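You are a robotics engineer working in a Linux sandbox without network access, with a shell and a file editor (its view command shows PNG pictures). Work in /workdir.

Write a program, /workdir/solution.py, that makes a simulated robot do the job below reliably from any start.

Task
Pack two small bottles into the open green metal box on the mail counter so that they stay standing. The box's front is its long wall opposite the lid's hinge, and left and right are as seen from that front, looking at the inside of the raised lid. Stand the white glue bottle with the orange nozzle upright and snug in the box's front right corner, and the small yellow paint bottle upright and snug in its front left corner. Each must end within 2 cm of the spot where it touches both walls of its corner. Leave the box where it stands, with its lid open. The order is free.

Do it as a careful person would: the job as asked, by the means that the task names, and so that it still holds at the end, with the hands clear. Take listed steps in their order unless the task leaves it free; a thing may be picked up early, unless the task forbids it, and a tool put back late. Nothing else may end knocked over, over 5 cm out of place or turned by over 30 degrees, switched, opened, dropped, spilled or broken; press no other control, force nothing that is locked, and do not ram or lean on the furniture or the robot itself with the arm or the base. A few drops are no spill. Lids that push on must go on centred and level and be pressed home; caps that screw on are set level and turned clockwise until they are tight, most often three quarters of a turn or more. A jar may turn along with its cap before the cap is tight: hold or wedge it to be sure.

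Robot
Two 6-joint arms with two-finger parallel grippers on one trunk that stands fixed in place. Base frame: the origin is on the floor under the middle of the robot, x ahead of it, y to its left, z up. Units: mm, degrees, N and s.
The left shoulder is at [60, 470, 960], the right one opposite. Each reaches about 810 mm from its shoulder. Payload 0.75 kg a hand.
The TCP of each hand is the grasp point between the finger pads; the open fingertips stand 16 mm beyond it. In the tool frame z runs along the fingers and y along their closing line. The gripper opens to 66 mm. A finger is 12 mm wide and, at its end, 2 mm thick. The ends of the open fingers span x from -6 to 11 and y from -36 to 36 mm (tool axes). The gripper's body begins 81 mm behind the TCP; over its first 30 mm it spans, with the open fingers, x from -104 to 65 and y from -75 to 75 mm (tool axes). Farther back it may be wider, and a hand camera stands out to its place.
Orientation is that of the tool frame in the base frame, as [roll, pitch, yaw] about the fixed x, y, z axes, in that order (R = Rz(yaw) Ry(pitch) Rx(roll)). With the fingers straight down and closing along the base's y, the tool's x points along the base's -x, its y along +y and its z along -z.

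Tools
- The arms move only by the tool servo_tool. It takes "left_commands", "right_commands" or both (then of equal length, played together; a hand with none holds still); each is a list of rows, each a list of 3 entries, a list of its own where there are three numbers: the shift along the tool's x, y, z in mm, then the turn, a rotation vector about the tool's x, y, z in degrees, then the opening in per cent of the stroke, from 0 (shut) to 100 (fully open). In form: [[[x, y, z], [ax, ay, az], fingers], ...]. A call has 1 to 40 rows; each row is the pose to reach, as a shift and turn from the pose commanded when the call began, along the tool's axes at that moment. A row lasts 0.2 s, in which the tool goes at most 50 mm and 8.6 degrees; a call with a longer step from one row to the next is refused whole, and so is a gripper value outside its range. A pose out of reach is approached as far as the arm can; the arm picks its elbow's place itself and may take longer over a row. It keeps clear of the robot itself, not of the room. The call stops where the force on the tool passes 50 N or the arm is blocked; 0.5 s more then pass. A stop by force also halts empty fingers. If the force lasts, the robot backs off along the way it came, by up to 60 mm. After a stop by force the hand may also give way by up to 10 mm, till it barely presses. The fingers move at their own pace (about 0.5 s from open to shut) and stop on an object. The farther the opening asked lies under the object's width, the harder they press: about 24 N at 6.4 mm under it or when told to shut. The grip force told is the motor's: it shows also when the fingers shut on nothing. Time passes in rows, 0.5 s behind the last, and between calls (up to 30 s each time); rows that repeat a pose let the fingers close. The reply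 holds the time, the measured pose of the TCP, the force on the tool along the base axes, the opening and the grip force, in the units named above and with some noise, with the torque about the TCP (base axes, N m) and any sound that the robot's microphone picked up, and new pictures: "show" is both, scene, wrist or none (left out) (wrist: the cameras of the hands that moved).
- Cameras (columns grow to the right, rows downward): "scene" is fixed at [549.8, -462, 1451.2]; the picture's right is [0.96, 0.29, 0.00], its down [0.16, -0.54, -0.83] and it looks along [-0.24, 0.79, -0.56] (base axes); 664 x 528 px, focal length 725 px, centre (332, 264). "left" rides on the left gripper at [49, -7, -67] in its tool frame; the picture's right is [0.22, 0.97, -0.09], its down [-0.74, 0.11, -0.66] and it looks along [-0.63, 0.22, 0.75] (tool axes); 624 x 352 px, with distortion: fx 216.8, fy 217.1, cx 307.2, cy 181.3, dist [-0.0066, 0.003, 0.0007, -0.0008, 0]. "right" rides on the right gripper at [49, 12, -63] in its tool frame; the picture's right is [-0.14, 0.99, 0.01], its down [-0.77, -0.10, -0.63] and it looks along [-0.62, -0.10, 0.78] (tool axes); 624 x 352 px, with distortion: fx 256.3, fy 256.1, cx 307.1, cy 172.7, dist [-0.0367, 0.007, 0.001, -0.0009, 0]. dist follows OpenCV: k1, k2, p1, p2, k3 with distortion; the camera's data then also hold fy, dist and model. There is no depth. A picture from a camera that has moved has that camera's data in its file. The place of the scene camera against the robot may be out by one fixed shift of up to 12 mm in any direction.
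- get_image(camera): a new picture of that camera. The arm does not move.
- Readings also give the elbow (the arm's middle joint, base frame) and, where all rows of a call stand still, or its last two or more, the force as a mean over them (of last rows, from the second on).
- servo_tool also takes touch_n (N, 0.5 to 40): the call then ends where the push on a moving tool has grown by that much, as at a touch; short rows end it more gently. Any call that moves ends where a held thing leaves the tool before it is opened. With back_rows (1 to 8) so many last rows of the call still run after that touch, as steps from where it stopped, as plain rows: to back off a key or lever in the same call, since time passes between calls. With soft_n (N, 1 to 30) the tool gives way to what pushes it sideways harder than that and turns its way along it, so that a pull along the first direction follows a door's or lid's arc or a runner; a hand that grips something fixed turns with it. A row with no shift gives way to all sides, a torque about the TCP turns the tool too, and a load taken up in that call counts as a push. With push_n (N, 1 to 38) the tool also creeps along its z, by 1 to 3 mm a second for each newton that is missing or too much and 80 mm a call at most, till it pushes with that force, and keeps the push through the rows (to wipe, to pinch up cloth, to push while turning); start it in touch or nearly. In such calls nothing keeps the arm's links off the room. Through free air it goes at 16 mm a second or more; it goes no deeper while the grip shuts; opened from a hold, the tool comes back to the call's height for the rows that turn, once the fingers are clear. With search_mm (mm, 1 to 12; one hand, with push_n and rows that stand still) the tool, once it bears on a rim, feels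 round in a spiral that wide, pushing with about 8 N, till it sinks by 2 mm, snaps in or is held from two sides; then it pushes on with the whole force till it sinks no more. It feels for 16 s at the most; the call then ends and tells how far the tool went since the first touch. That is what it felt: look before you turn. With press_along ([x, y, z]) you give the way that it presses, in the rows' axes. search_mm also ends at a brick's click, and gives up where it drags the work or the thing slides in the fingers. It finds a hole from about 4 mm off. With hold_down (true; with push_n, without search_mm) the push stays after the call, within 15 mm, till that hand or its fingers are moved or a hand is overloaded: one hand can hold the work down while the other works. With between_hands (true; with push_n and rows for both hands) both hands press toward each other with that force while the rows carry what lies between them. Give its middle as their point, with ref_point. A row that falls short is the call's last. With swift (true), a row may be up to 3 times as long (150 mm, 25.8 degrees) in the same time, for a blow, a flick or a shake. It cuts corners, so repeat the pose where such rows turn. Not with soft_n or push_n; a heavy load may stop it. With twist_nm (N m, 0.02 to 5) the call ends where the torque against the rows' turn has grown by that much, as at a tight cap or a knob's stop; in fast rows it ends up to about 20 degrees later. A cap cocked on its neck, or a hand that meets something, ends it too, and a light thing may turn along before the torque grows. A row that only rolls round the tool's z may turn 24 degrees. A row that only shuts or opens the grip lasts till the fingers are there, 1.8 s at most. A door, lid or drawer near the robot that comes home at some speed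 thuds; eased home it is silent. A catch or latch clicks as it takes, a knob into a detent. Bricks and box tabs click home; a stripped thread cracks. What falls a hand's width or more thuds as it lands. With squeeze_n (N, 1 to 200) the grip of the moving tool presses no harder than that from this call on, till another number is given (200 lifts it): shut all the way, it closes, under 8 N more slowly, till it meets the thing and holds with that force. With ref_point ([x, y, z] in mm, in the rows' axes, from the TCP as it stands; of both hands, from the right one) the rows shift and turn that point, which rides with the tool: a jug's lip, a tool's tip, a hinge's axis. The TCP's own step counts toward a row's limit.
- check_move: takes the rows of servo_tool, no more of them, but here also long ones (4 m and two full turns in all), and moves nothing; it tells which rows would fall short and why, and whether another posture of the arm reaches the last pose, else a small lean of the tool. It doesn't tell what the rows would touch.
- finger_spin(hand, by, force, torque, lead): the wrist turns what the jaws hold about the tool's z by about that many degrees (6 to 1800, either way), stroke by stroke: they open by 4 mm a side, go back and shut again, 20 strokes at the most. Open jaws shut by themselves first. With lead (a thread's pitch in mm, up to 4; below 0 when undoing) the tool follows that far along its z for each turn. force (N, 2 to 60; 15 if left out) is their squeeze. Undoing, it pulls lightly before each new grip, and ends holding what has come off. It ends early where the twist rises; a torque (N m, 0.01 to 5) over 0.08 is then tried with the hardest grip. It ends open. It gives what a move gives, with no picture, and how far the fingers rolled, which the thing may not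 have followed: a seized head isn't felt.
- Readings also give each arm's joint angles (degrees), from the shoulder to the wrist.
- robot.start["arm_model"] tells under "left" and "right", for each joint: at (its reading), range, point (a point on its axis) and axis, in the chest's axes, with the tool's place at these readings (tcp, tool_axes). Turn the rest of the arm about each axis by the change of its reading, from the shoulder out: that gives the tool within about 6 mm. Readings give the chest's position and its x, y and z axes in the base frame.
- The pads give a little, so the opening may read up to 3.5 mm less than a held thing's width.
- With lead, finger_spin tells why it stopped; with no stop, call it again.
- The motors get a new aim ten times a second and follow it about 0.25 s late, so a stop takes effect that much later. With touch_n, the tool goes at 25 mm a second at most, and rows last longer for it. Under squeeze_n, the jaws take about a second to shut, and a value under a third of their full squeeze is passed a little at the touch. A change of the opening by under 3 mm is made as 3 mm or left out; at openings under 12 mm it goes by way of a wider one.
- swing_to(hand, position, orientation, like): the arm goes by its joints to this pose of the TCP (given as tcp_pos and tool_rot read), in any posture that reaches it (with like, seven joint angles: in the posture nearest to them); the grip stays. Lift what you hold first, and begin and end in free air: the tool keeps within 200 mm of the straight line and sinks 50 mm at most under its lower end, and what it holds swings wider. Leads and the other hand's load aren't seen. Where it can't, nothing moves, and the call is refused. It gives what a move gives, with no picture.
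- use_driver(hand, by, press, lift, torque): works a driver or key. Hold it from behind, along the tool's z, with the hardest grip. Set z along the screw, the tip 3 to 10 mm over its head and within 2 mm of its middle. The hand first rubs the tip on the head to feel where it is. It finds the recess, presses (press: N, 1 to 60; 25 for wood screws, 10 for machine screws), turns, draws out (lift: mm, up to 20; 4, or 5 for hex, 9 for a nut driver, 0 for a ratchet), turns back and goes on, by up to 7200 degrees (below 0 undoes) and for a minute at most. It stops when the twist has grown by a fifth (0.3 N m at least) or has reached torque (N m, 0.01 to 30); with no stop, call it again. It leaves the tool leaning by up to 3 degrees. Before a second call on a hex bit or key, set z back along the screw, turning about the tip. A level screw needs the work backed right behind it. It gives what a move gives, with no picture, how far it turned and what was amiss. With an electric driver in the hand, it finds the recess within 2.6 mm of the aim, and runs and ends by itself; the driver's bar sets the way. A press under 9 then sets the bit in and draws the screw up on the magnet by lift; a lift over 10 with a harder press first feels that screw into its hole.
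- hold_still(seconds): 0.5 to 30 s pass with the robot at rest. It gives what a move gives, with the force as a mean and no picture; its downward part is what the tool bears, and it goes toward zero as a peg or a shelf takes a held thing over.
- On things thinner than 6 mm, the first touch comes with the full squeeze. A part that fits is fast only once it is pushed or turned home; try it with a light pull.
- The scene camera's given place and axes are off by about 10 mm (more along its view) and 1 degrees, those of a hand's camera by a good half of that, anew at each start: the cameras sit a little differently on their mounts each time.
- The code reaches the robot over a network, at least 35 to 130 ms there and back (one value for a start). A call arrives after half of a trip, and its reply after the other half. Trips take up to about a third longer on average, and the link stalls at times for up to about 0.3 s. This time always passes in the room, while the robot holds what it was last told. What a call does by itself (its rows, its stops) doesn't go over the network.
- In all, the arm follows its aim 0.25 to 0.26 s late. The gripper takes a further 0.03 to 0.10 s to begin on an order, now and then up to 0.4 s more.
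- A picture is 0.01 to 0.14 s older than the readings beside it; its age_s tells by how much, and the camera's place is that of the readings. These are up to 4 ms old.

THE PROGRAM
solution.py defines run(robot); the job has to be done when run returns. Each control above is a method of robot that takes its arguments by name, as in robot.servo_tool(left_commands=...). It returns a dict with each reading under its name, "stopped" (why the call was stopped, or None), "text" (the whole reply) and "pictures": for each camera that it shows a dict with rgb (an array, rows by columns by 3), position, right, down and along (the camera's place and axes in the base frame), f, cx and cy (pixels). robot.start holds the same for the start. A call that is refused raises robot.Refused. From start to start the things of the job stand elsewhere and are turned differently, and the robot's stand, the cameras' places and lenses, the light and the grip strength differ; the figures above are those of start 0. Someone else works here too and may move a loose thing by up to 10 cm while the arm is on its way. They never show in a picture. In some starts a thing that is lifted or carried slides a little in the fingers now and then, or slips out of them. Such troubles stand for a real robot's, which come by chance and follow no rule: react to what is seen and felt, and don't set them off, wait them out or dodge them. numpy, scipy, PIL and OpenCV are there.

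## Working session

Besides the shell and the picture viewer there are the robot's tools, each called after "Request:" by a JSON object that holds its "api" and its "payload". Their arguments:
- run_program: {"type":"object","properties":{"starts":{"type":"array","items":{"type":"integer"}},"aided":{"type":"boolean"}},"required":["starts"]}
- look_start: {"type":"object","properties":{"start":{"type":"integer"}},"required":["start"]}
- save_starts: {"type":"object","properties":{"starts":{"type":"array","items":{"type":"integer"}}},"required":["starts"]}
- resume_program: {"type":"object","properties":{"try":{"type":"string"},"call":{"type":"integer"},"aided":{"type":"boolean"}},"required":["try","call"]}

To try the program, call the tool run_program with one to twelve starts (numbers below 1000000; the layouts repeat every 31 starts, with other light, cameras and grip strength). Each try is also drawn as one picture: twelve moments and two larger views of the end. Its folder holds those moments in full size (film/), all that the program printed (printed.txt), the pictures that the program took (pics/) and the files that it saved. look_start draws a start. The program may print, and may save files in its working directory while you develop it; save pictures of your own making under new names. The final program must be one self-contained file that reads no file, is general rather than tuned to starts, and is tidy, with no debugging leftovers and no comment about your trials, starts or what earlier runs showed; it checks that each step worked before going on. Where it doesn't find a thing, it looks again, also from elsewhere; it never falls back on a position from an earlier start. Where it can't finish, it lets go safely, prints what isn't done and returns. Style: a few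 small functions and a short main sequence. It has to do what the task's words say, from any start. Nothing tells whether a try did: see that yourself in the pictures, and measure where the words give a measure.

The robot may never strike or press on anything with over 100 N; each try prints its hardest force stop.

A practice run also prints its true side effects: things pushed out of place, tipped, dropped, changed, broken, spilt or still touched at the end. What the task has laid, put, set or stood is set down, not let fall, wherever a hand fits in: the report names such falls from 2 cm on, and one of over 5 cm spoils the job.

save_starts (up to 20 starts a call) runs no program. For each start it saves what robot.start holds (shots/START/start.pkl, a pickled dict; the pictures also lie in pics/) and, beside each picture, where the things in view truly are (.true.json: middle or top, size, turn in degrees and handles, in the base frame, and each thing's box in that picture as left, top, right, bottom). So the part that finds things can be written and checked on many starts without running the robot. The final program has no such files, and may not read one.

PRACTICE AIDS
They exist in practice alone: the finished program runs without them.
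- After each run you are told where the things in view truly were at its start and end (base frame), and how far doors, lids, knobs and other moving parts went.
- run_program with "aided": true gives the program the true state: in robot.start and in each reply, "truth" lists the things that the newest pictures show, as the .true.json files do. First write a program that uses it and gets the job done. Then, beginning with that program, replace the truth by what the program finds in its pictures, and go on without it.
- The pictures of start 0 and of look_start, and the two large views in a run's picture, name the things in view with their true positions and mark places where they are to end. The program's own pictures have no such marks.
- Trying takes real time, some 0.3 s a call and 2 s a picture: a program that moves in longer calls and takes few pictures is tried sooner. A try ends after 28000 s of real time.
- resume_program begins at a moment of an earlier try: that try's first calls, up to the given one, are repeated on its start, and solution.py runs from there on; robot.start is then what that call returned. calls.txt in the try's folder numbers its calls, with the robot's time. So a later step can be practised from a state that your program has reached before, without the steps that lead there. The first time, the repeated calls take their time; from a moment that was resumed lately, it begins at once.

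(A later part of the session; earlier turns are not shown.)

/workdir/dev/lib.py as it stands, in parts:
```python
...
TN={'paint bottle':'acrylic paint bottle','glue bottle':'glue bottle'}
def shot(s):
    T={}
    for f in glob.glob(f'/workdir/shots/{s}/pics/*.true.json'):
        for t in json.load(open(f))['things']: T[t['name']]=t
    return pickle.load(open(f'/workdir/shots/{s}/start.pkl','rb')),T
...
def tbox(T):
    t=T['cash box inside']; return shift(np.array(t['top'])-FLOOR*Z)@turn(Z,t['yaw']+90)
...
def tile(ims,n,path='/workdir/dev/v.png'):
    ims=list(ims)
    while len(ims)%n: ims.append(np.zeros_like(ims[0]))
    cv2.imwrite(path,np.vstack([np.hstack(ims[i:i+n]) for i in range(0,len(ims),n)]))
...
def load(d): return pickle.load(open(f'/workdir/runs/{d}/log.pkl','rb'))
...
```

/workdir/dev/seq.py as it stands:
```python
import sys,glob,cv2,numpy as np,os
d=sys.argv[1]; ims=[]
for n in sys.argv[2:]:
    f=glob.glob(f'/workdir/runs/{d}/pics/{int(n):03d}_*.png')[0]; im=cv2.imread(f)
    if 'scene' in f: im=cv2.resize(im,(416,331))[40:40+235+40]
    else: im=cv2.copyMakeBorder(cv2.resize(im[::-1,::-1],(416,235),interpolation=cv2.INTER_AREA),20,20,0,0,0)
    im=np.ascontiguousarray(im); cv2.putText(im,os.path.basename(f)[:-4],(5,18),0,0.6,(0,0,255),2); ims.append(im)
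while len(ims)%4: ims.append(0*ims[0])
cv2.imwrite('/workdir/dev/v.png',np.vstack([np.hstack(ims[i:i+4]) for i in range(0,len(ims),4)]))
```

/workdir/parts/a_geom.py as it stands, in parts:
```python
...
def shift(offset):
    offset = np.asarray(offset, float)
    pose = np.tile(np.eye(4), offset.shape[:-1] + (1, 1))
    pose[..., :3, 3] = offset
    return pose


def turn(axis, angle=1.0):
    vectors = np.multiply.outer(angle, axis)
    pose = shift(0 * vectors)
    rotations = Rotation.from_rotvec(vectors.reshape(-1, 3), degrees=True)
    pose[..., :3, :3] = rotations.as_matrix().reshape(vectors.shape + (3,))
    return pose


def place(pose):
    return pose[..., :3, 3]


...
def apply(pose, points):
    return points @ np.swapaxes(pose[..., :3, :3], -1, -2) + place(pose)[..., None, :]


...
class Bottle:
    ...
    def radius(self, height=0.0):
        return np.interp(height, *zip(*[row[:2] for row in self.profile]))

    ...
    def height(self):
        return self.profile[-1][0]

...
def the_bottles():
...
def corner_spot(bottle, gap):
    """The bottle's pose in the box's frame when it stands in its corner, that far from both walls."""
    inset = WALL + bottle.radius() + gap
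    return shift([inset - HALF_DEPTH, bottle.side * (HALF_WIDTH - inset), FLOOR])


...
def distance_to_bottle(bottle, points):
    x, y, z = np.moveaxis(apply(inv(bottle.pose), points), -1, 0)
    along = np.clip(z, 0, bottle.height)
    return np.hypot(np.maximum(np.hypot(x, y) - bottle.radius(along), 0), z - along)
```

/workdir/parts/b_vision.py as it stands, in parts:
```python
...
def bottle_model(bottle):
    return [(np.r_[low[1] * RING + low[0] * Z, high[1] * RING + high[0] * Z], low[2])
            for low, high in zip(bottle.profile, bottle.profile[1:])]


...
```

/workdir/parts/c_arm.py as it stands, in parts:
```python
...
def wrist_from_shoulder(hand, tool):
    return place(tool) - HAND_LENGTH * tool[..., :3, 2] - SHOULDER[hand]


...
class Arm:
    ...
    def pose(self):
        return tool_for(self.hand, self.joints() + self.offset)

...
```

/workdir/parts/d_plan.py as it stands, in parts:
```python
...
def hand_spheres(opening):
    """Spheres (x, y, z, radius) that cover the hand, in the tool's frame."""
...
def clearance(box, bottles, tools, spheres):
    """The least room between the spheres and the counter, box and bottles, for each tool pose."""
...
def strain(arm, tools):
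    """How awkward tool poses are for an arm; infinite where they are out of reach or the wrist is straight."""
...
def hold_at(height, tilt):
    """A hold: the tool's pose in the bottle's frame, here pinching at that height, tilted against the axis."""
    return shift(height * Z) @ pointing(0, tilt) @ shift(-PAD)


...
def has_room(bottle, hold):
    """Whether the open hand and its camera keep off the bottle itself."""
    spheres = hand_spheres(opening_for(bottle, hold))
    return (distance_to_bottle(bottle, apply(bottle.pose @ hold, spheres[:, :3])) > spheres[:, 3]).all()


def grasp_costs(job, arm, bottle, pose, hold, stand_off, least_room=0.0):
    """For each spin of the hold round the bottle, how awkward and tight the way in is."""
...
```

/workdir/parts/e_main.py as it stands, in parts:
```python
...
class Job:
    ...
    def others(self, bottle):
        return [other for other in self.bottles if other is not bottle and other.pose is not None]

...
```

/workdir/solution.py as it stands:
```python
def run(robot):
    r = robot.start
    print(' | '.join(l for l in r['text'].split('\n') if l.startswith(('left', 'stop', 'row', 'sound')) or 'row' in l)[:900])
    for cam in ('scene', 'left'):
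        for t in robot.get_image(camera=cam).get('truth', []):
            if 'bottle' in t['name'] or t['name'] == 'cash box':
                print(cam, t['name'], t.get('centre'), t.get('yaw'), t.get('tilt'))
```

Request:
{"api": "resume_program", "payload": {"try": "028_start178", "call": 174, "aided": true}}

```text
start 178: the program ran to its end; ended at 249 s after 2 calls; force stops 0; side effects: acrylic paint bottle tipped; glue bottle is still touched; acrylic paint bottle was dropped, not set down; acrylic paint bottle was let fall 10 cm into its place; picture: runs/031_start178/film.png
truly, at the start (base frame, mm): glue bottle middle [633.0, 4.0, 925.0], turned -158.0 degrees; cash box inside top [584.0, 225.0, 857.0], turned -87.0 degrees; acrylic paint bottle middle [576.0, -101.0, 904.0], turned -117.0 degrees; cash box middle [584.0, 225.0, 890.0], turned -87.0 degrees; cash box lid middle [697.0, 232.0, 1008.0], turned to 105.0 degrees (shut 0.0, open 105.0)
truly, at the end (base frame, mm): glue bottle middle [541.0, 135.0, 949.0], turned -156.0 degrees; cash box inside top [583.0, 225.0, 857.0], turned -87.0 degrees; acrylic paint bottle middle [521.0, 198.0, 878.0], turned 35.0 degrees; cash box middle [583.0, 225.0, 890.0], turned -87.0 degrees; cash box lid middle [697.0, 232.0, 1008.0], turned to 105.0 degrees (shut 0.0, open 105.0); laminator switch middle [852.0, 159.0, 936.0], slid to 0.0 (shut 0.0, open 16.0); sticker pack middle [711.0, -99.0, 856.0], turned -82.0 degrees; pouch laminator middle [851.0, 252.0, 892.0], turned -87.0 degrees; tape roll middle [545.0, 498.0, 867.0], turned -61.0 degrees; note card pack middle [707.0, -225.0, 856.0], turned -86.0 degrees
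truly, parts that move: cash box lid turns from 0 (shut) to 105 (open) degrees: 105 at the start, 105 to 105 on the way, 105 at the end; laminator switch slides from 0 (shut) to 16 (open) mm: 0 at the start, 0 to 0 on the way, 0 at the end
left_tcp_pos: [540.1, 134.2, 993.1] | left_tool_rot: [177.9, 55.7, 142.5] | left_contact_force: [16.3, -6.5, 25.6] | left_wrist_torque: [-0.02, -0.86, -0.16] | left_finger_gap: 23.2 | left_grasp_force: 33.0 | left_joint angles: [35.0, 17.5, 0.0, 96.6, -0.1, 10.3, -1.4] | left_elbow: [179.7, 386.1, 1228.0] | left joints allow a turn about the tool's z of: [180.0, -170.0]
scene glue bottle [541.0, 135.0, 949.0] -156.0 9
scene acrylic paint bottle [521.0, 198.0, 878.0] 35.0 101
scene cash box [583.0, 225.0, 890.0] -87.0 0
left glue bottle [541.0, 135.0, 949.0] -156.0 9
left acrylic paint bottle [521.0, 198.0, 878.0] 35.0 101
left cash box [583.0, 225.0, 890.0] -87.0 0
```

Request:
{"api": "resume_program", "payload": {"try": "028_start178", "call": 176, "aided": true}}

```text
start 178: the program ran to its end; ended at 253 s after 2 calls; force stops 0; side effects: glue bottle tipped; acrylic paint bottle tipped; cash box was pushed out of place; glue bottle is still touched; acrylic paint bottle was dropped, not set down; cash box hangs over the edge; picture: runs/032_start178/film.png
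truly, at the start (base frame, mm): glue bottle middle [633.0, 4.0, 925.0], turned -158.0 degrees; cash box inside top [584.0, 225.0, 857.0], turned -87.0 degrees; acrylic paint bottle middle [576.0, -101.0, 904.0], turned -117.0 degrees; cash box middle [584.0, 225.0, 890.0], turned -87.0 degrees; cash box lid middle [697.0, 232.0, 1008.0], turned to 105.0 degrees (shut 0.0, open 105.0)
truly, at the end (base frame, mm): glue bottle middle [501.0, 152.0, 911.0], turned -149.0 degrees; cash box inside top [526.0, 235.0, 857.0], turned -102.0 degrees; acrylic paint bottle middle [467.0, 247.0, 874.0], turned -29.0 degrees; cash box middle [526.0, 235.0, 890.0], turned -102.0 degrees; cash box lid middle [637.0, 211.0, 1008.0], turned to 105.0 degrees (shut 0.0, open 105.0); sticker pack middle [711.0, -99.0, 856.0], turned -82.0 degrees; laminator switch middle [852.0, 159.0, 936.0], slid to 0.0 (shut 0.0, open 16.0); pouch laminator middle [851.0, 252.0, 892.0], turned -87.0 degrees; tape roll middle [545.0, 498.0, 867.0], turned -61.0 degrees; note card pack middle [707.0, -225.0, 856.0], turned -86.0 degrees
truly, parts that move: cash box lid turns from 0 (shut) to 105 (open) degrees: 105 at the start, 105 to 105 on the way, 105 at the end; laminator switch slides from 0 (shut) to 16 (open) mm: 0 at the start, 0 to 0 on the way, 0 at the end
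left_tcp_pos: [524.9, 136.5, 936.3] | left_tool_rot: [-176.5, 47.7, 149.2] | left_contact_force: [-4.0, 2.4, -4.5] | left_wrist_torque: [0.06, 0.06, 0.02] | left_finger_gap: 23.2 | left_grasp_force: 33.0 | left_joint angles: [35.7, 21.0, 0.0, 98.5, -0.5, 12.7, 3.7] | left_elbow: [192.7, 375.1, 1219.0] | left joints allow a turn about the tool's z of: [180.0, -170.0]
scene glue bottle [501.0, 152.0, 911.0] -149.0 63
scene acrylic paint bottle [467.0, 247.0, 874.0] -29.0 89
scene cash box [526.0, 235.0, 890.0] -102.0 0
left glue bottle [501.0, 152.0, 911.0] -149.0 63
left acrylic paint bottle [467.0, 247.0, 874.0] -29.0 89
left cash box [526.0, 235.0, 890.0] -102.0 0
```

```bash
cd /workdir; ls runs/028_start180/pics/*.png | sed 's/.*\///;s/.png//' | tr '\n' ' '; echo; cat runs/02[1-39]*/out.txt | grep align | awk '{print $4,$8,$9,$10}' | tr -d '[]' | python -c "
import sys,numpy as np
A=np.array([l.split()[1:] for l in sys.stdin],float); print(A.mean(0),A.std(0),A.min(0),A.max(0))"; grep -h "align\|PLAN\|off" runs/029*/out.txt | tail -22; python -c "
import pickle;d=pickle.load(open('shots/0/start.pkl','rb'));print([j['range'] for j in d['arm_model']['left']['joints']])"
```

```text
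000_left 000_right 000_scene 006_scene 009_left 010_scene 011_left 017_right 025_scene 026_right 027_right 030_right 033_right 038_right 044_scene 045_right 048_scene 049_right 050_scene 051_right 054_scene 055_right 056_scene 057_right 060_scene 061_right 062_scene 063_right 066_scene 067_right 068_scene 069_right 072_scene 073_right 074_scene 075_right 078_scene 079_right 080_scene 081_right 084_scene 085_right 086_scene 087_right 094_scene 095_right 096_right 098_right 101_right 105_right 111_scene 112_right 115_scene 116_right 118_right 129_scene 130_right 136_scene 137_left 138_scene 139_left 144_scene 145_right 152_scene 153_right 154_right 157_right 161_right 173_scene 174_right 177_scene 178_right 179_scene 180_right 183_scene 184_right 185_scene 186_right 189_scene 190_right 191_scene 192_right 195_scene 196_right 197_scene 198_right 201_scene 202_right 203_scene 204_right 207_scene 208_right 209_scene 210_right 213_scene 214_right 215_scene 216_right 
[ 0.22586207 -0.60862069 -0.37931034] [2.80796652 1.67767126 2.30492416] [-5.3 -4.  -6.8] [5.7 3.1 5.2]
  10.7 c8 align left [-0.3 -0.2 0.4 0.7 -0.4 0.0] box [584 223 853] [3.0] n259 fingers77
  10.7 c10 PLAN paint bottle right pad[0 0 90] tilt45 to [-51 -235 0]
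  21.8 c15 align right [-1.3 -2.2 2.5 4.4 -1.8 0.8] box [584 223 853] [3.0] n265 fingers68
  43.6 c32   hold pad[-0 -0 88] tilt43 gap 23.2 off [-1.6 -1.9 3.4 4.7 -2.9 1.0]
  48.7 c37   hold pad[-0 -0 88] tilt44 gap 23.2 off [-1.6 -2.6 4.0 4.3 -2.6 0.7]
  51.7 c41   hold pad[-4 -3 91] tilt50 gap 22.7 off [-1.5 -2.7 4.3 4.1 -2.7 0.8]
  55.8 c44   hold pad[-0 -0 89] tilt43 gap 22.7 off [-1.5 -2.6 4.0 4.1 -2.9 0.9]
  66.3 c53 PLAN paint bottle left pad[0 0 90] tilt40 to [-61 96 2]
  97.8 c72   hold pad[-0 0 89] tilt38 gap 22.9 off [-0.2 -0.3 0.2 -0.0 -0.7 -0.6]
 109.1 c78   hold pad[0 -1 89] tilt38 gap 22.7 off [-0.2 0.0 0.4 0.7 -0.8 -0.3]
 112.3 c82   hold pad[1 -1 89] tilt38 gap 22.7 off [-0.3 0.3 0.3 0.7 -0.9 -0.3]
 115.7 c84   hold pad[0 -0 92] tilt37 gap 22.5 off [-0.3 0.1 0.4 0.7 -0.8 -0.4]
 131.5 c98 PLAN glue bottle left pad[0 0 108] tilt55 to [-52 -88 2]
 159.3 c116   hold pad[0 -0 109] tilt55 gap 23.4 off [-0.5 -0.2 0.3 1.4 0.1 0.3]
 167.8 c122   hold pad[0 -0 109] tilt55 gap 23.4 off [-0.5 -0.2 0.3 1.4 0.1 0.3]
 170.9 c126   hold pad[0 -0 109] tilt55 gap 23.4 off [-0.5 -0.2 0.3 1.4 0.1 0.3]
 174.6 c128   hold pad[0 -1 109] tilt55 gap 23.4 off [-0.2 -0.0 0.0 0.8 -0.0 -0.3]Traceback (most recent call last):
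  File "<string>", line 2, in <module>
    import pickle;d=pickle.load(open('shots/0/start.pkl','rb'));print([j['range'] for j in d['arm_model']['left']['joints']])
                                                                                           ~~~~~~~~~~~~~~~~~~~~~~^^^^^^^^^^
KeyError: 'joints'
```

```bash
cd /workdir && python dev/seq.py 028_start180 33 38 44 49 144 152 153 154 157 161 173 174; sed -n '28,42p;128,152p' runs/028_start180/calls.txt | tr '\n' ';'; python -c "
import pickle;d=pickle.load(open('shots/0/start.pkl','rb'));print(d['arm_model']['left']['range'])"
```

```text
28 43.8 s get_image;29 45.0 s servo_tool;30 46.5 s servo_tool;31 47.9 s servo_tool;32 48.0 s get_image;33 51.1 s servo_tool;34 51.9 s servo_tool;35 53.9 s servo_tool;36 56.5 s servo_tool;37 56.5 s get_image;38 57.1 s get_image;39 59.3 s servo_tool;40 61.0 s swing_to;41 61.0 s get_image;42 61.7 s get_image;128 180.4 s servo_tool;129 182.3 s swing_to;130 183.2 s servo_tool;131 184.9 s swing_to;132 185.0 s get_image;133 185.7 s get_image;134 191.3 s servo_tool;135 197.7 s servo_tool;136 198.6 s servo_tool;137 199.6 s servo_tool;138 200.6 s servo_tool;139 200.6 s get_image;140 201.3 s get_image;141 203.5 s get_image;142 206.0 s servo_tool;143 207.0 s servo_tool;144 207.1 s get_image;145 209.2 s servo_tool;146 210.2 s servo_tool;147 211.1 s servo_tool;148 211.2 s get_image;149 212.5 s servo_tool;150 213.5 s servo_tool;151 214.4 s servo_tool;152 215.3 s servo_tool;[[-175.0, 175.0], [-104.0, 70.0], [0.0, 0.0], [2.0, 178.0], [-175.0, 175.0], [-105.0, 126.0], [-175.0, 175.0]]
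```

View /workdir/dev/v.png

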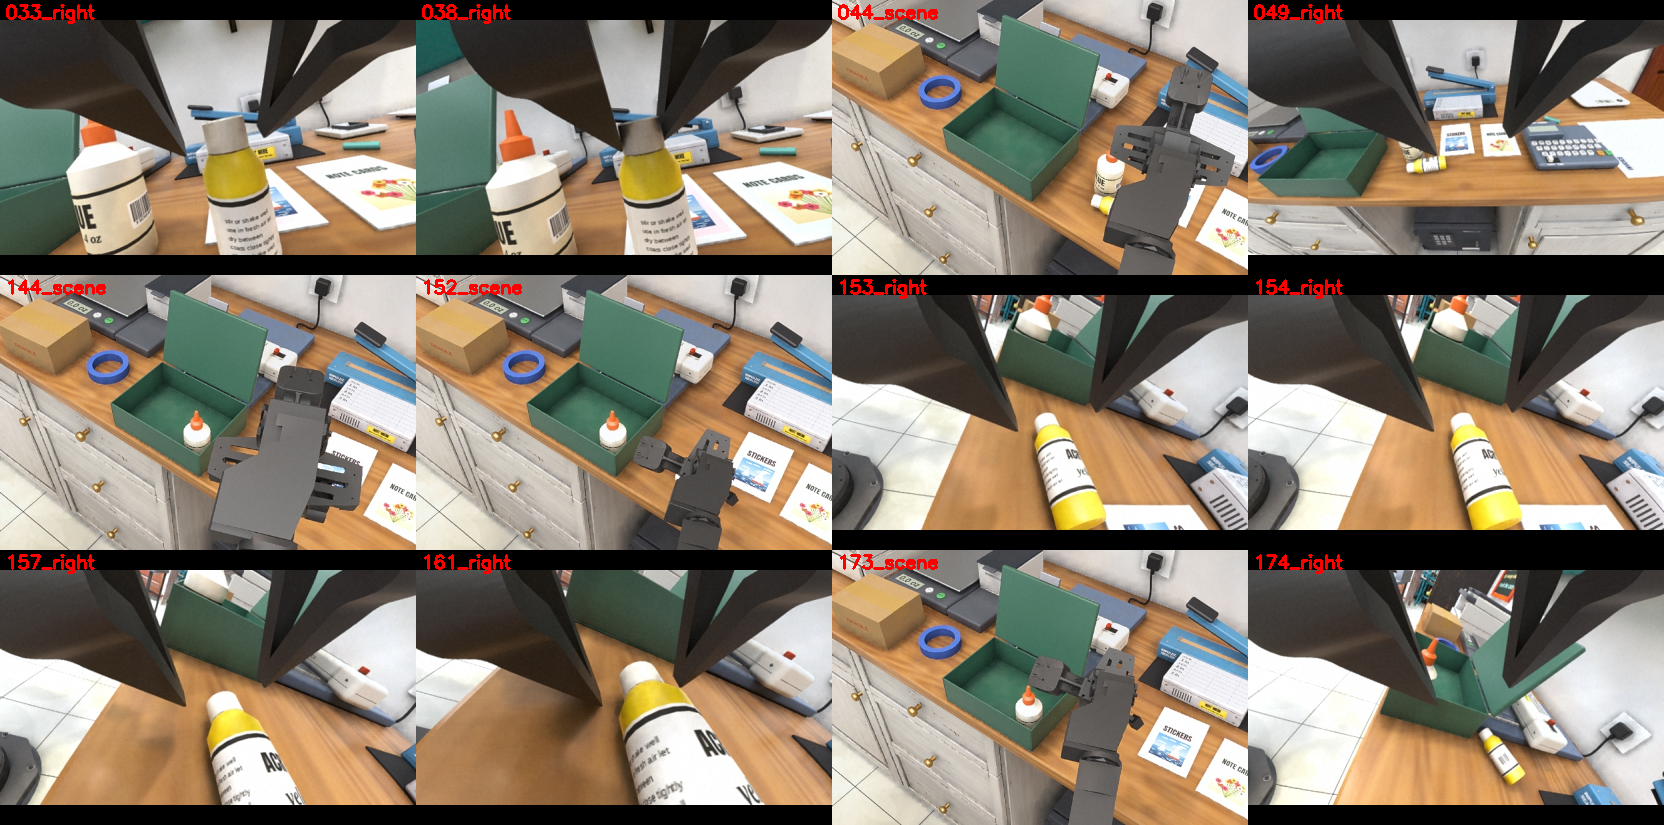

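```bash
cd /workdir && cat dev/t_fall.py; cat dev/drop.py; cat build.sh; for s in 175 177 186; do ls runs/028_start$s/pics/*.png | sed 's/.*\///;s/.png//;s/_scene/S/;s/_left/L/;s/_right/R/' | tr '\n' ' '; echo; done
```

```text
from lib import *
import multiprocessing as mp
class R: start={}
class V:
    def shows(s,c,p): return np.ones(p.shape[:-1])
def cases(n=4):
    rng=np.random.default_rng(1); out=[]
    for s in range(500,531):
        d,T=shot(s)
        if 'cash box inside' not in T or any(x not in T for x in TN.values()): continue
        B=tbox(T); P=[shift(np.array(T[TN[b.name]]['centre'])-b.height/2*Z) for b in the_bottles()]
        for i,b in enumerate(the_bottles()):
            k=0
            while k<n:
                p=shift(place(P[i])+np.r_[rng.normal(0,20,2),b.radius()])@turn(Z,rng.uniform(0,360))@shift([b.radius(),rng.normal(0,25),0])@turn(Y,90)
                hs=np.linspace(0,b.height,12); pts=apply(p,np.outer(hs,Z))
                if (distance_to_box(B,pts)-b.radius(hs)).min()<0 or apply(inv(B),pts)[4,0]<-90: continue
                Q=list(P); Q[i]=p
                if i==1: Q[0]=B@corner_spot(the_bottles()[0],5)
                else:
                    g=the_bottles()[1]; g.pose=P[1]
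                    if (distance_to_bottle(g,pts)-b.radius(hs)).min()<0: continue
                out.append((s,B,Q,i)); k+=1
    return out
def one(c):
    s,B,Q,i=c; job=Job(R); job.box=B
    for b,q in zip(job.bottles,Q): b.pose=q
    b=job.bottles[i]; t=time.process_time()
    try: arm,hold,spots=plan_transfer(job,b,[V()]); r=1
    except Mishap: r=0
    return r,i,s,place(b.pose)[:2].round(),round(np.degrees(np.arctan2(b.pose[1,2],b.pose[0,2]))),place(inv(B)@b.pose)[:2].round(),time.process_time()-t
if __name__=='__main__':
    if not os.path.exists('cases.pkl'): pickle.dump(cases(),open('cases.pkl','wb'))
    C=pickle.load(open('cases.pkl','rb'))
    res=mp.Pool(2).map(one,C)
    for i in (0,1): print(i,np.mean([r[0] for r in res if r[1]==i]).round(2),len([r for r in res if r[1]==i]))
    print('cpu',np.mean([r[-1] for r in res]))
    if len(sys.argv)>1:
        for r in res:
            if not r[0]: print(*r[1:-1],end=' ;  ')


# ---- dev: let go on purpose once per bottle, to exercise the recovery
_rng=None; _dropped=set(); _ct=cross_to
def cross_to(job,goal,spheres,pace,load=None):
    global _rng
    if _rng is None: _rng=np.random.default_rng(int(abs(place(job.box)).sum()*10))
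    if load and load.name not in _dropped:
        _dropped.add(load.name); arm=job.arm
        base=place(arm.pose()@inv(arm.hold)); best=None
        for k in range(40):
            a=_rng.uniform(-110,110); ax=turn(Z,a)[:3,1]
            t=shift(base+5*Z)@turn(ax,30)@shift(-base)@arm.pose()
            if np.isfinite(strain(arm,line(arm.hand,arm.pose(),t,10))).all() and clearance(job.box,job.others(load),t[None],hand_spheres(50))[0]>10: best=t; break
        if best is not None:
            _p('FORCED DROP toward',round(a)); arm.step(best,10); arm.set_fingers(60); arm.step(raised(arm.hand,arm.pose(),place(arm.pose())[2]+60),20); arm.set_fingers(0)
            raise Mishap('forced')
    return _ct(job,goal,spheres,pace,load)
#!/bin/bash
# build.sh [dev]
cd /workdir; cat parts/*.py > solution.py
for f in "$@"; do cat dev/$f.py >> solution.py; done
python3 -m py_compile solution.py && wc -l solution.py
000L 000R 000S 006S 009L 010S 011L 017R 025S 026R 027R 029R 034R 039R 045S 046R 050S 051R 056S 057R 058R 060R 065R 072R 078S 079R 084S 085R 086R 089R 093R 098R 102S 103R 106S 107R 109R 121S 122R 132S 133L 134L 137L 142L 147L 153S 154L 157S 158L 160L 169S 170L 173S 174L 175S 176L 185S 186R 187R 189R 191R 196R 199S 200R 203S 204R 206R 216S 217R 218S 219R 224S 225L 226S 227L 
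000L 000R 000S 006S 009L 010S 011L 017R 025S 026R 027R 030R 034R 039R 044S 045R 048S 049R 052R 065S 066R 076S 077L 078L 082L 085L 090L 095S 096L 099S 100L 102L 111S 112L 113S 114L 119S 120L 121L 123L 126L 130L 136S 137L 142S 143R 152S 153L 154L 157L 159L 164L 169S 170L 174S 175L 176L 179L 181L 186L 193S 194L 197S 198L 205S 206L 207L 210L 212L 220S 221L 224S 225L 230S 231L 232L 235L 238L 242L 247S 248L 251S 252L 254L 262S 263L 264S 265L 266S 267L 
000L 000R 000S 006S 009L 010S 011L 018S 019L 020L 024L 029L 033L 040S 041L 047R 051S 052R 059S 060R 061R 063R 068R 077S 078R 085S 086L 096S 097R 098R 101R 104R 109R 110R 111R 112R 113R 114R 115R 116R 117R 118R 119R 120R 122R 123R 128R 129R 130R 131R 132R 133R 134R 135R 136R 144S 145R 148S 149R 151R 162S 163R 166S 167R 177S 178L 179L 182L 185L 190L 198L 203S 204L 207S 208L 210L 220S 221L 225S 226L 227L 230L 234L 242L 245S 246L 249S 250L 253L 262S 263L 264S 265L 269S 270L 271L 273L 275L 279L 282S 283L 286S 287L 289L 296S 297L 298S 299L 300S 301L 
```

View /workdir/runs/028_start177/film.png

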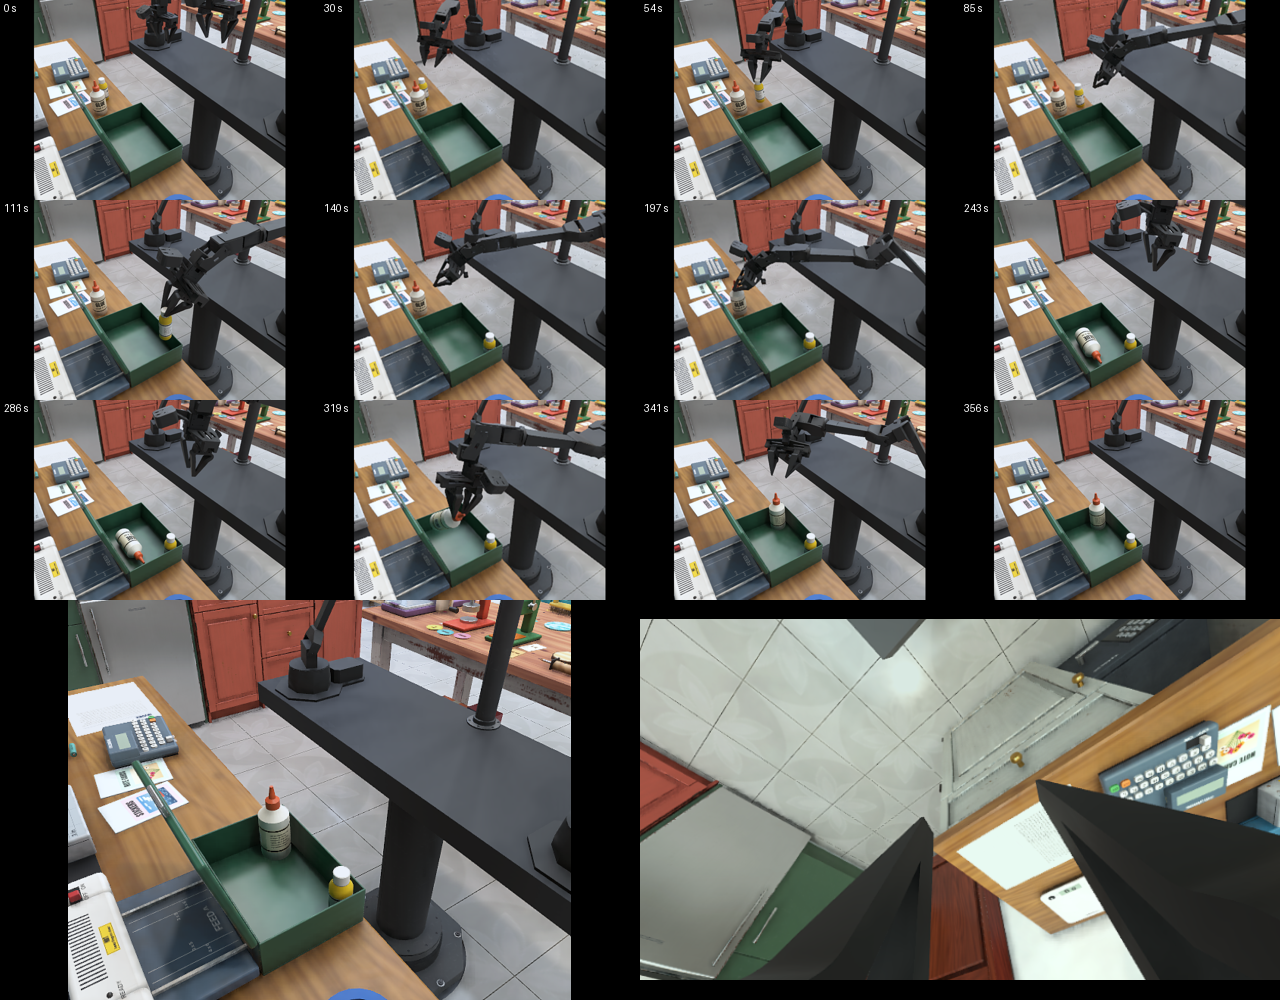

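```bash
cd /workdir && python dev/seq.py 028_start186 33 40 51 68 77 96 104 109 122 128 144 162 177 198 203 220 234 245 262 296
```

```text
(no output)
```

View /workdir/dev/v.png

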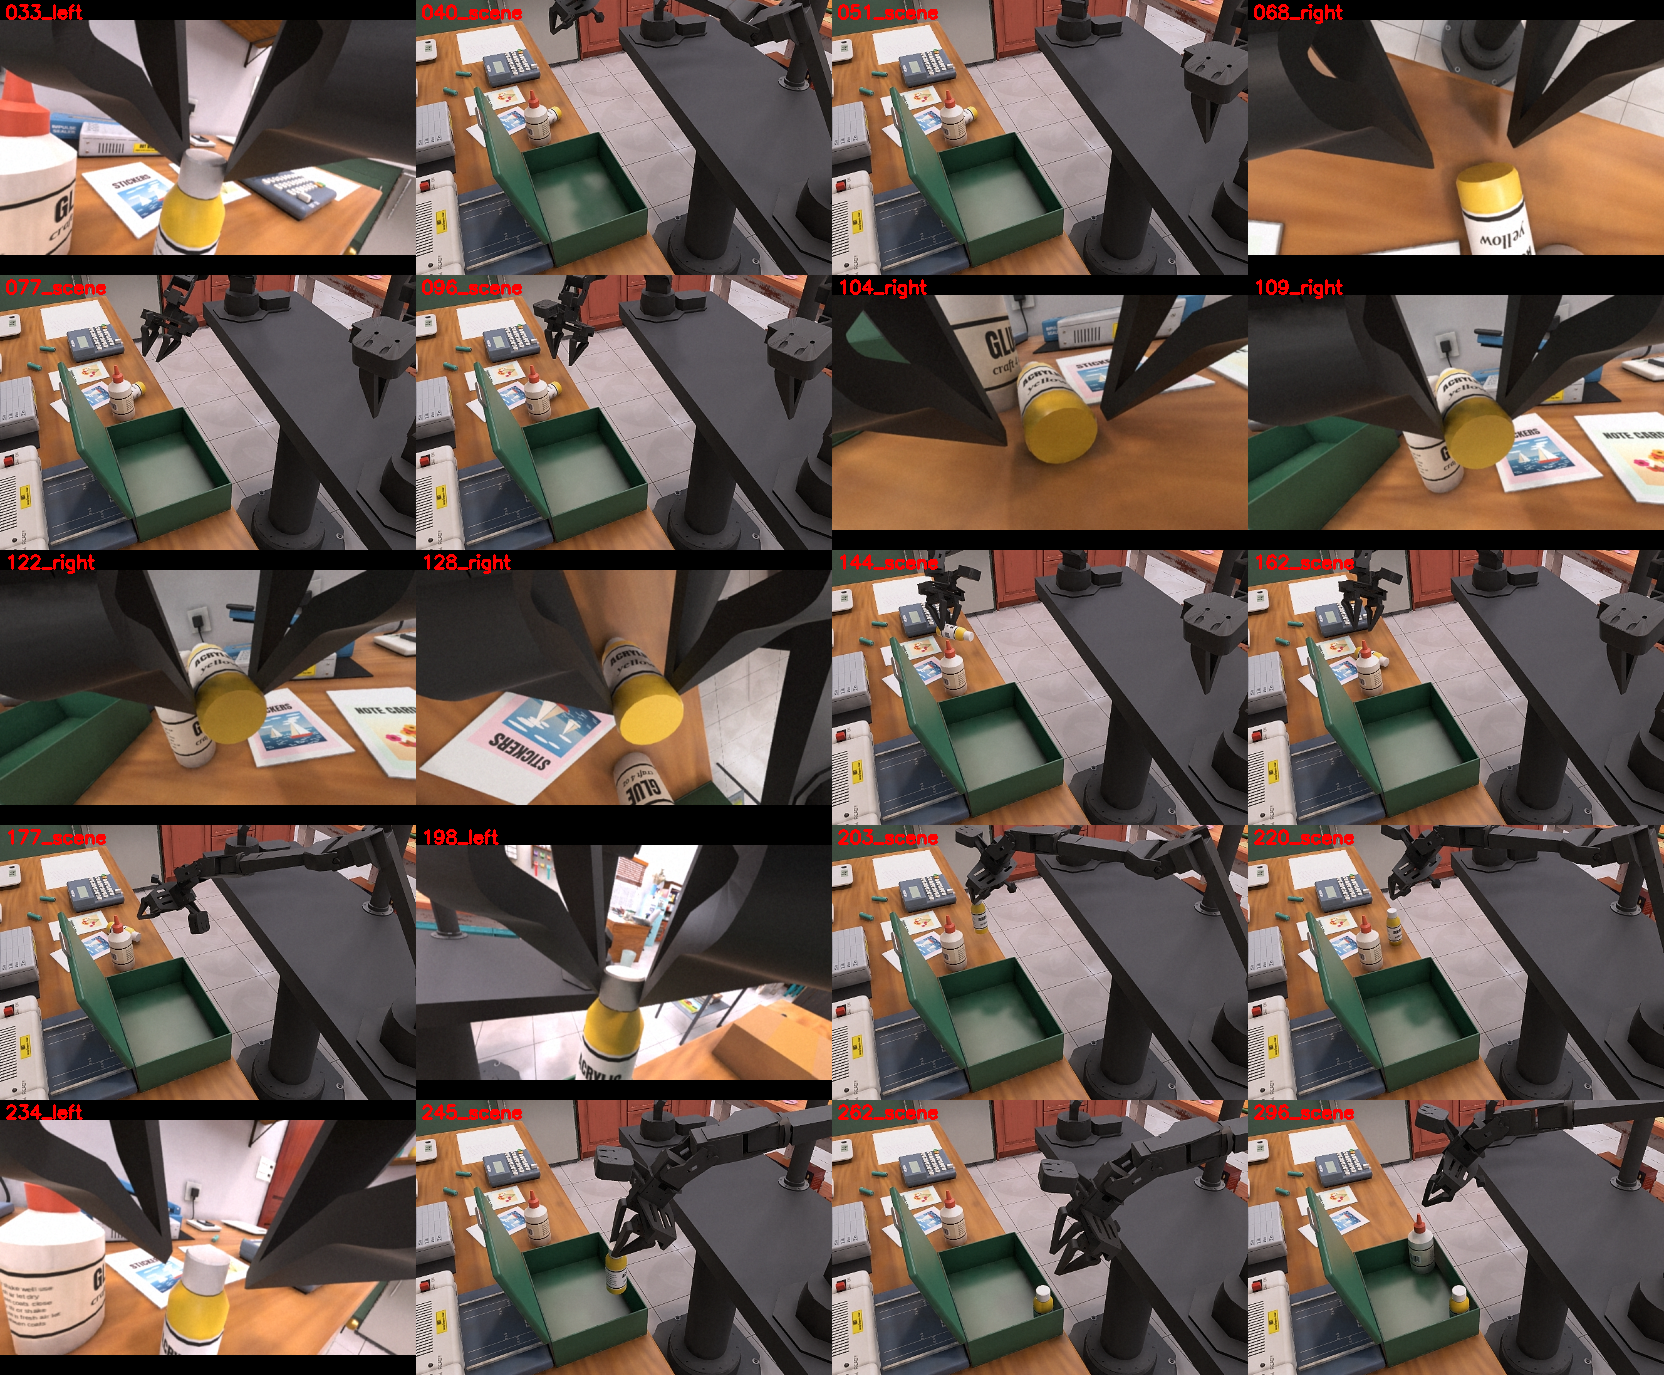

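```bash
cd /workdir
cat > dev/t_box.py <<'E'
from t_fall import *
def cases2(n=2):
    rng=np.random.default_rng(2); out=[]
    for s in range(500,531):
        d,T=shot(s)
        if 'cash box inside' not in T or any(x not in T for x in TN.values()): continue
        B=tbox(T); P=[shift(np.array(T[TN[b.name]]['centre'])-b.height/2*Z) for b in the_bottles()]
        for i,b in enumerate(the_bottles()):
            Q=list(P)
            if i==1: Q[0]=B@corner_spot(the_bottles()[0],5)
            o=the_bottles()[1-i]; o.pose=Q[1-i]
            skin=np.concatenate([z*Z+b.radius(z)*RING for z in np.linspace(0,b.height,15)])
            def ok(p):
                q=apply(p,skin); return (abs(q[:,0])<82).all() and (abs(q[:,1])<117).all() and distance_to_bottle(o,apply(B,q)).min()>0.5
            for rolled in (0,0,1):
                while True:
                    p=shift([rng.normal(-30,25),rng.uniform(-90,90 if i==0 else -30),FLOOR+b.radius()])@turn(Z,rng.uniform(0,360))@turn(Y,90)
                    if ok(p): break
                if rolled:
                    w=rng.choice([-1,1])
                    while ok(p@shift(w*Y)): p=p@shift(w*Y)
                Q=list(Q); Q[i]=B@p; out.append((s,B,Q,i))
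    return out
if __name__=='__main__':
    if not os.path.exists('cases2.pkl'): pickle.dump(cases2(),open('cases2.pkl','wb'))
    import lib
    for code in sys.argv[1:]: exec(code,lib.__dict__)
    for f in ('cases2.pkl','cases.pkl'):
        C=pickle.load(open(f,'rb'))
        if f=='cases.pkl': C=C[::2]
        res=mp.Pool(2).map(one,C)
        print(f,[(np.mean([r[0] for r in res if r[1]==i]).round(2).item(),len([r for r in res if r[1]==i])) for i in (0,1)],'cpu %.1f'%np.mean([r[-1] for r in res]),flush=True)
        pickle.dump([c for c,r in zip(C,res) if not r[0]],open('fail_'+f,'wb'))
E
cd dev; export OMP_NUM_THREADS=1 OPENBLAS_NUM_THREADS=1; time python t_box.py
```

```text
cases2.pkl [(0.82, 84), (0.75, 84)] cpu 4.4
Still running in the background as job /tmp/bash_jobs.1000/32058cba124a (pid 9340).
```

```bash
cd /workdir/dev; while [ ! -f /tmp/bash_jobs.1000/32058cba124a/rc ]; do sleep 3; done; cat /tmp/bash_jobs.1000/32058cba124a/stdout; cat > t_var.py <<'E'
from t_fall import *
import lib
def show(C,res,path='v.png'):
    ims=[]
    for (s,B,Q,i),r in zip(C,res):
        if r[0]: continue
        im=np.full((150,230,3),255,np.uint8); px=lambda p:np.int32(np.c_[60-0.4*p[:,1],80-0.4*p[:,0]])
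        cv2.polylines(im,[px(np.array([[-85,-120],[85,-120],[85,120],[-85,120.]]))],1,(0,120,0))
        for b,q,col in zip(the_bottles(),Q,((0,190,220),(0,90,255))):
            for c,_ in bottle_model(b): cv2.fillPoly(im,[cv2.convexHull(px(apply(inv(B)@q,c)))],col)
        job=Job(R); job.box=B
        for b,q in zip(job.bottles,Q): b.pose=q
        b=job.bottles[i]
        n=sum(np.isfinite(lib.grasp_costs(job,a,b,b.pose,lib.hold_at(h,t),STAND_OFF).min()) for a in job.arms.values() for h in b.grips for t in range(20,165,5) if lib.has_room(b,lib.hold_at(h,t)))
        cv2.putText(im,f'{s} {"PG"[i]} box {place(B)[0]:.0f},{place(B)[1]:.0f} takes {n}',(2,12),0,0.42,(0,0,0)); im[0]=im[:,0]=0; ims.append(im)
    if ims: tile(ims,6,path)
if __name__=='__main__':
    for code in sys.argv[1:]: exec(code,lib.__dict__)
    C=pickle.load(open('fail_cases2.pkl','rb')); n=len(C); C+=pickle.load(open('fail_cases.pkl','rb'))
    res=mp.Pool(2).map(one,C)
    for nm,rr in (('box',res[:n]),('counter',res[n:])): print(nm,'still failing',[(sum(1-r[0] for r in rr if r[1]==i),len([r for r in rr if r[1]==i])) for i in (0,1)])
    print('cpu %.1f'%np.mean([r[-1] for r in res])); show(C,res)
E
export OMP_NUM_THREADS=1 OPENBLAS_NUM_THREADS=1; time python t_var.py 'def opening_for(b,h): return min(width_at(b,h)+12,STROKE)'
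```

```text
cases2.pkl [(0.82, 84), (0.75, 84)] cpu 4.4
cases.pkl [(0.93, 56), (0.88, 56)] cpu 4.7
box still failing [(13, 15), (19, 21)]
counter still failing [(3, 4), (7, 7)]
cpu 4.3
real	1m53.698s
user	3m14.481s
sys	0m14.201s
```

View /workdir/dev/v.png

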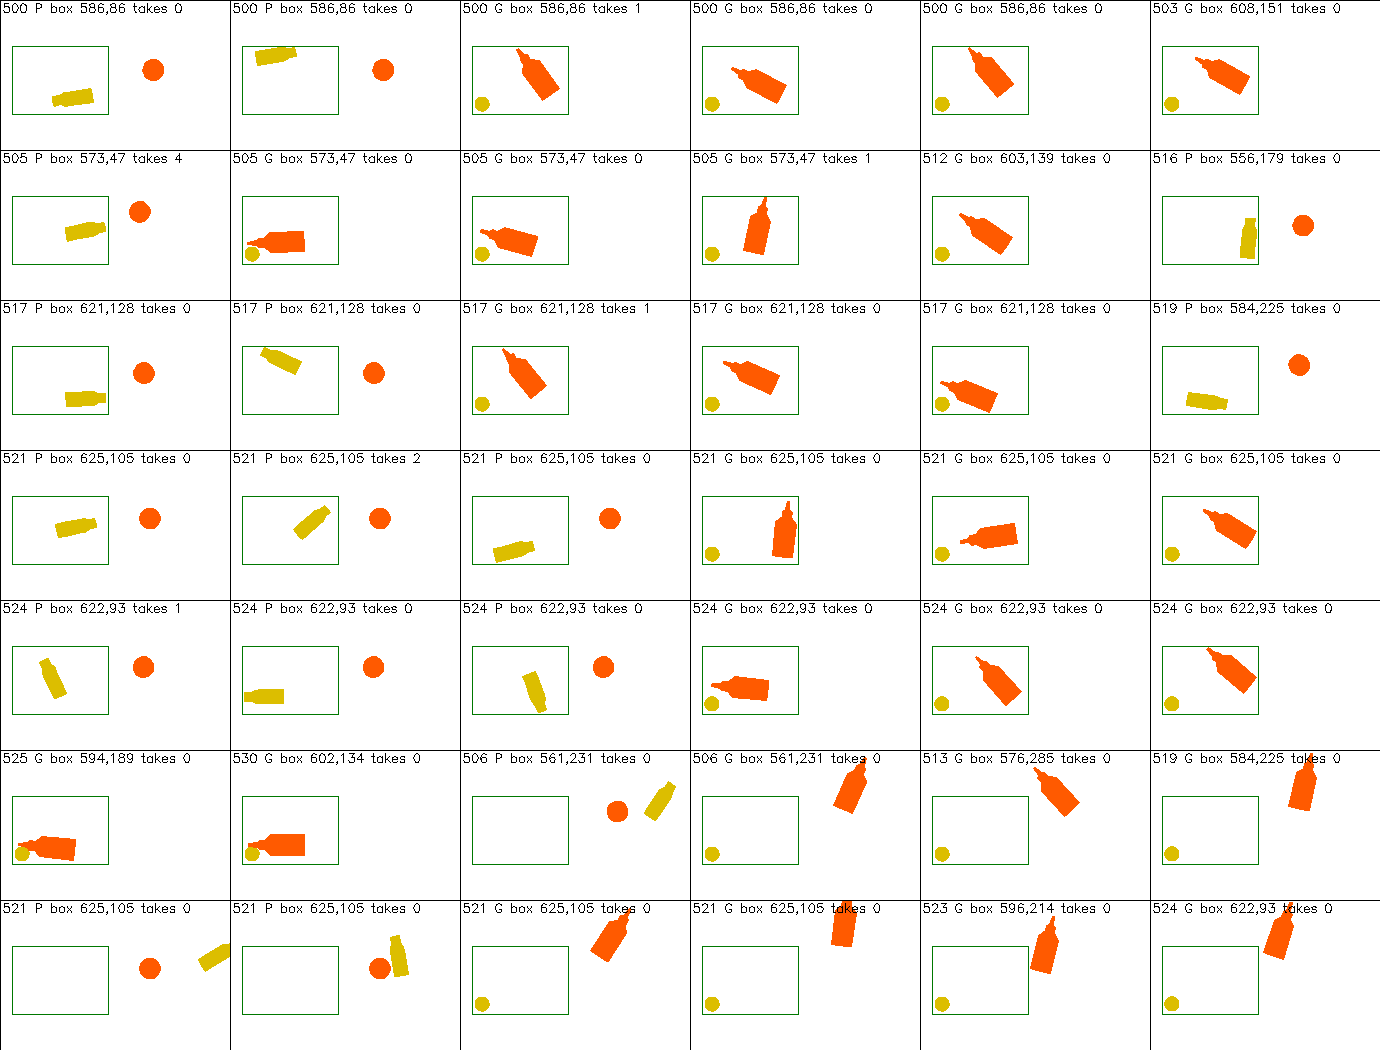

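```bash
cd /workdir/dev; cat > t_take.py <<'E'
from t_fall import *
import lib
C=pickle.load(open('fail_cases2.pkl','rb'))+pickle.load(open('fail_cases.pkl','rb'))
def best_room(c,flip=0,skews=(0,),more=0,span=593,margin=12,shallow=0,nozzle=0):
    s,B,Q,i=c; job=Job(R); job.box=B; lib.LONGEST_SPAN=span
    for b,q in zip(job.bottles,Q): b.pose=q
    b=job.bottles[i]; best=-99
    H=list(b.grips)+([[7,28,42,66],[7,32,48,80]][i] if more else [])+([128] if nozzle and i else [])
    T=np.arange(20,165,5)
    for h in H:
        holds=[hold_at(h,t)@shift(PAD)@turn(Z,180*f+k)@shift(-PAD-shallow*Z) for t in T for f in range(flip+1) for k in skews]
        holds=np.array([x for x in holds if has_room(b,x)])
        tools=(b.pose@SPINS@holds[:,None]).reshape(-1,4,4)
        tools=tools[tools[:,2,2]<0]
        for a in job.arms.values():
            t=tools[norm(wrist_from_shoulder(a.hand,tools),axis=-1)<span]
            if len(t): t=t[np.isfinite(strain(a,t))]
            if len(t): best=max(best,clearance(B,job.others(b),t[:,None]@shift(np.outer([0,-15,-30,-55,-80],Z)),hand_spheres(min(66,2*b.radius(h)+margin))).min(axis=1).max())
    return best
V_={'base24':dict(margin=24),'m12':{},'m4':dict(margin=4),'flip':dict(flip=1),'skew20':dict(skews=(-20,0,20)),'more':dict(more=1),'span600':dict(span=600),'shallow4':dict(shallow=4),'nozzle':dict(nozzle=1),
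'more+skew':dict(more=1,skews=(-20,0,20)),'all':dict(flip=1,more=1,skews=(-20,0,20),span=600)}
def f(c): return [best_room(c,**k) for k in V_.values()]
if __name__=='__main__':
    r=np.array(mp.Pool(2).map(f,C))
    for k,col in zip(V_,r.T): print(k,(col>0).sum(),(col>-4).sum(),(col>-8).sum(),'of',len(C))
    print(r[:,1].round().astype(int)); print(r[:,-1].round().astype(int))
E
export OMP_NUM_THREADS=1 OPENBLAS_NUM_THREADS=1; time python t_take.py
```

```text
base24 10 32 47 of 47
m12 13 34 46 of 47
m4 21 40 47 of 47
flip 17 36 46 of 47
skew20 25 44 47 of 47
more 19 36 46 of 47
span600 23 39 47 of 47
shallow4 23 44 46 of 47
nozzle 14 35 46 of 47
more+skew 33 45 47 of 47
all 38 47 47 of 47
[-4 -1  1 -2  0  1  0  8 -3 -5  2 -2  0 -5 -3  3 -4 -2  2 -1  4 -1 -3 -4 -8  8  0 -4 -3 -6 -5 -2 -2  2  0 -1  0 -1 -5  2 -6 -1 -2 -6 -4 -5 -2]
[-1  1  7  9  5  4 13  8  5  4 11 13  1 -4  2 14  0  0  4 10  7  1 -2  0 -3 10 10 -3  6 -2 -3  1  3  3  3  2  9 12  2  6  3  5  4  3  7 -1  4]
real	0m20.078s
user	0m35.462s
sys	0m2.913s
```

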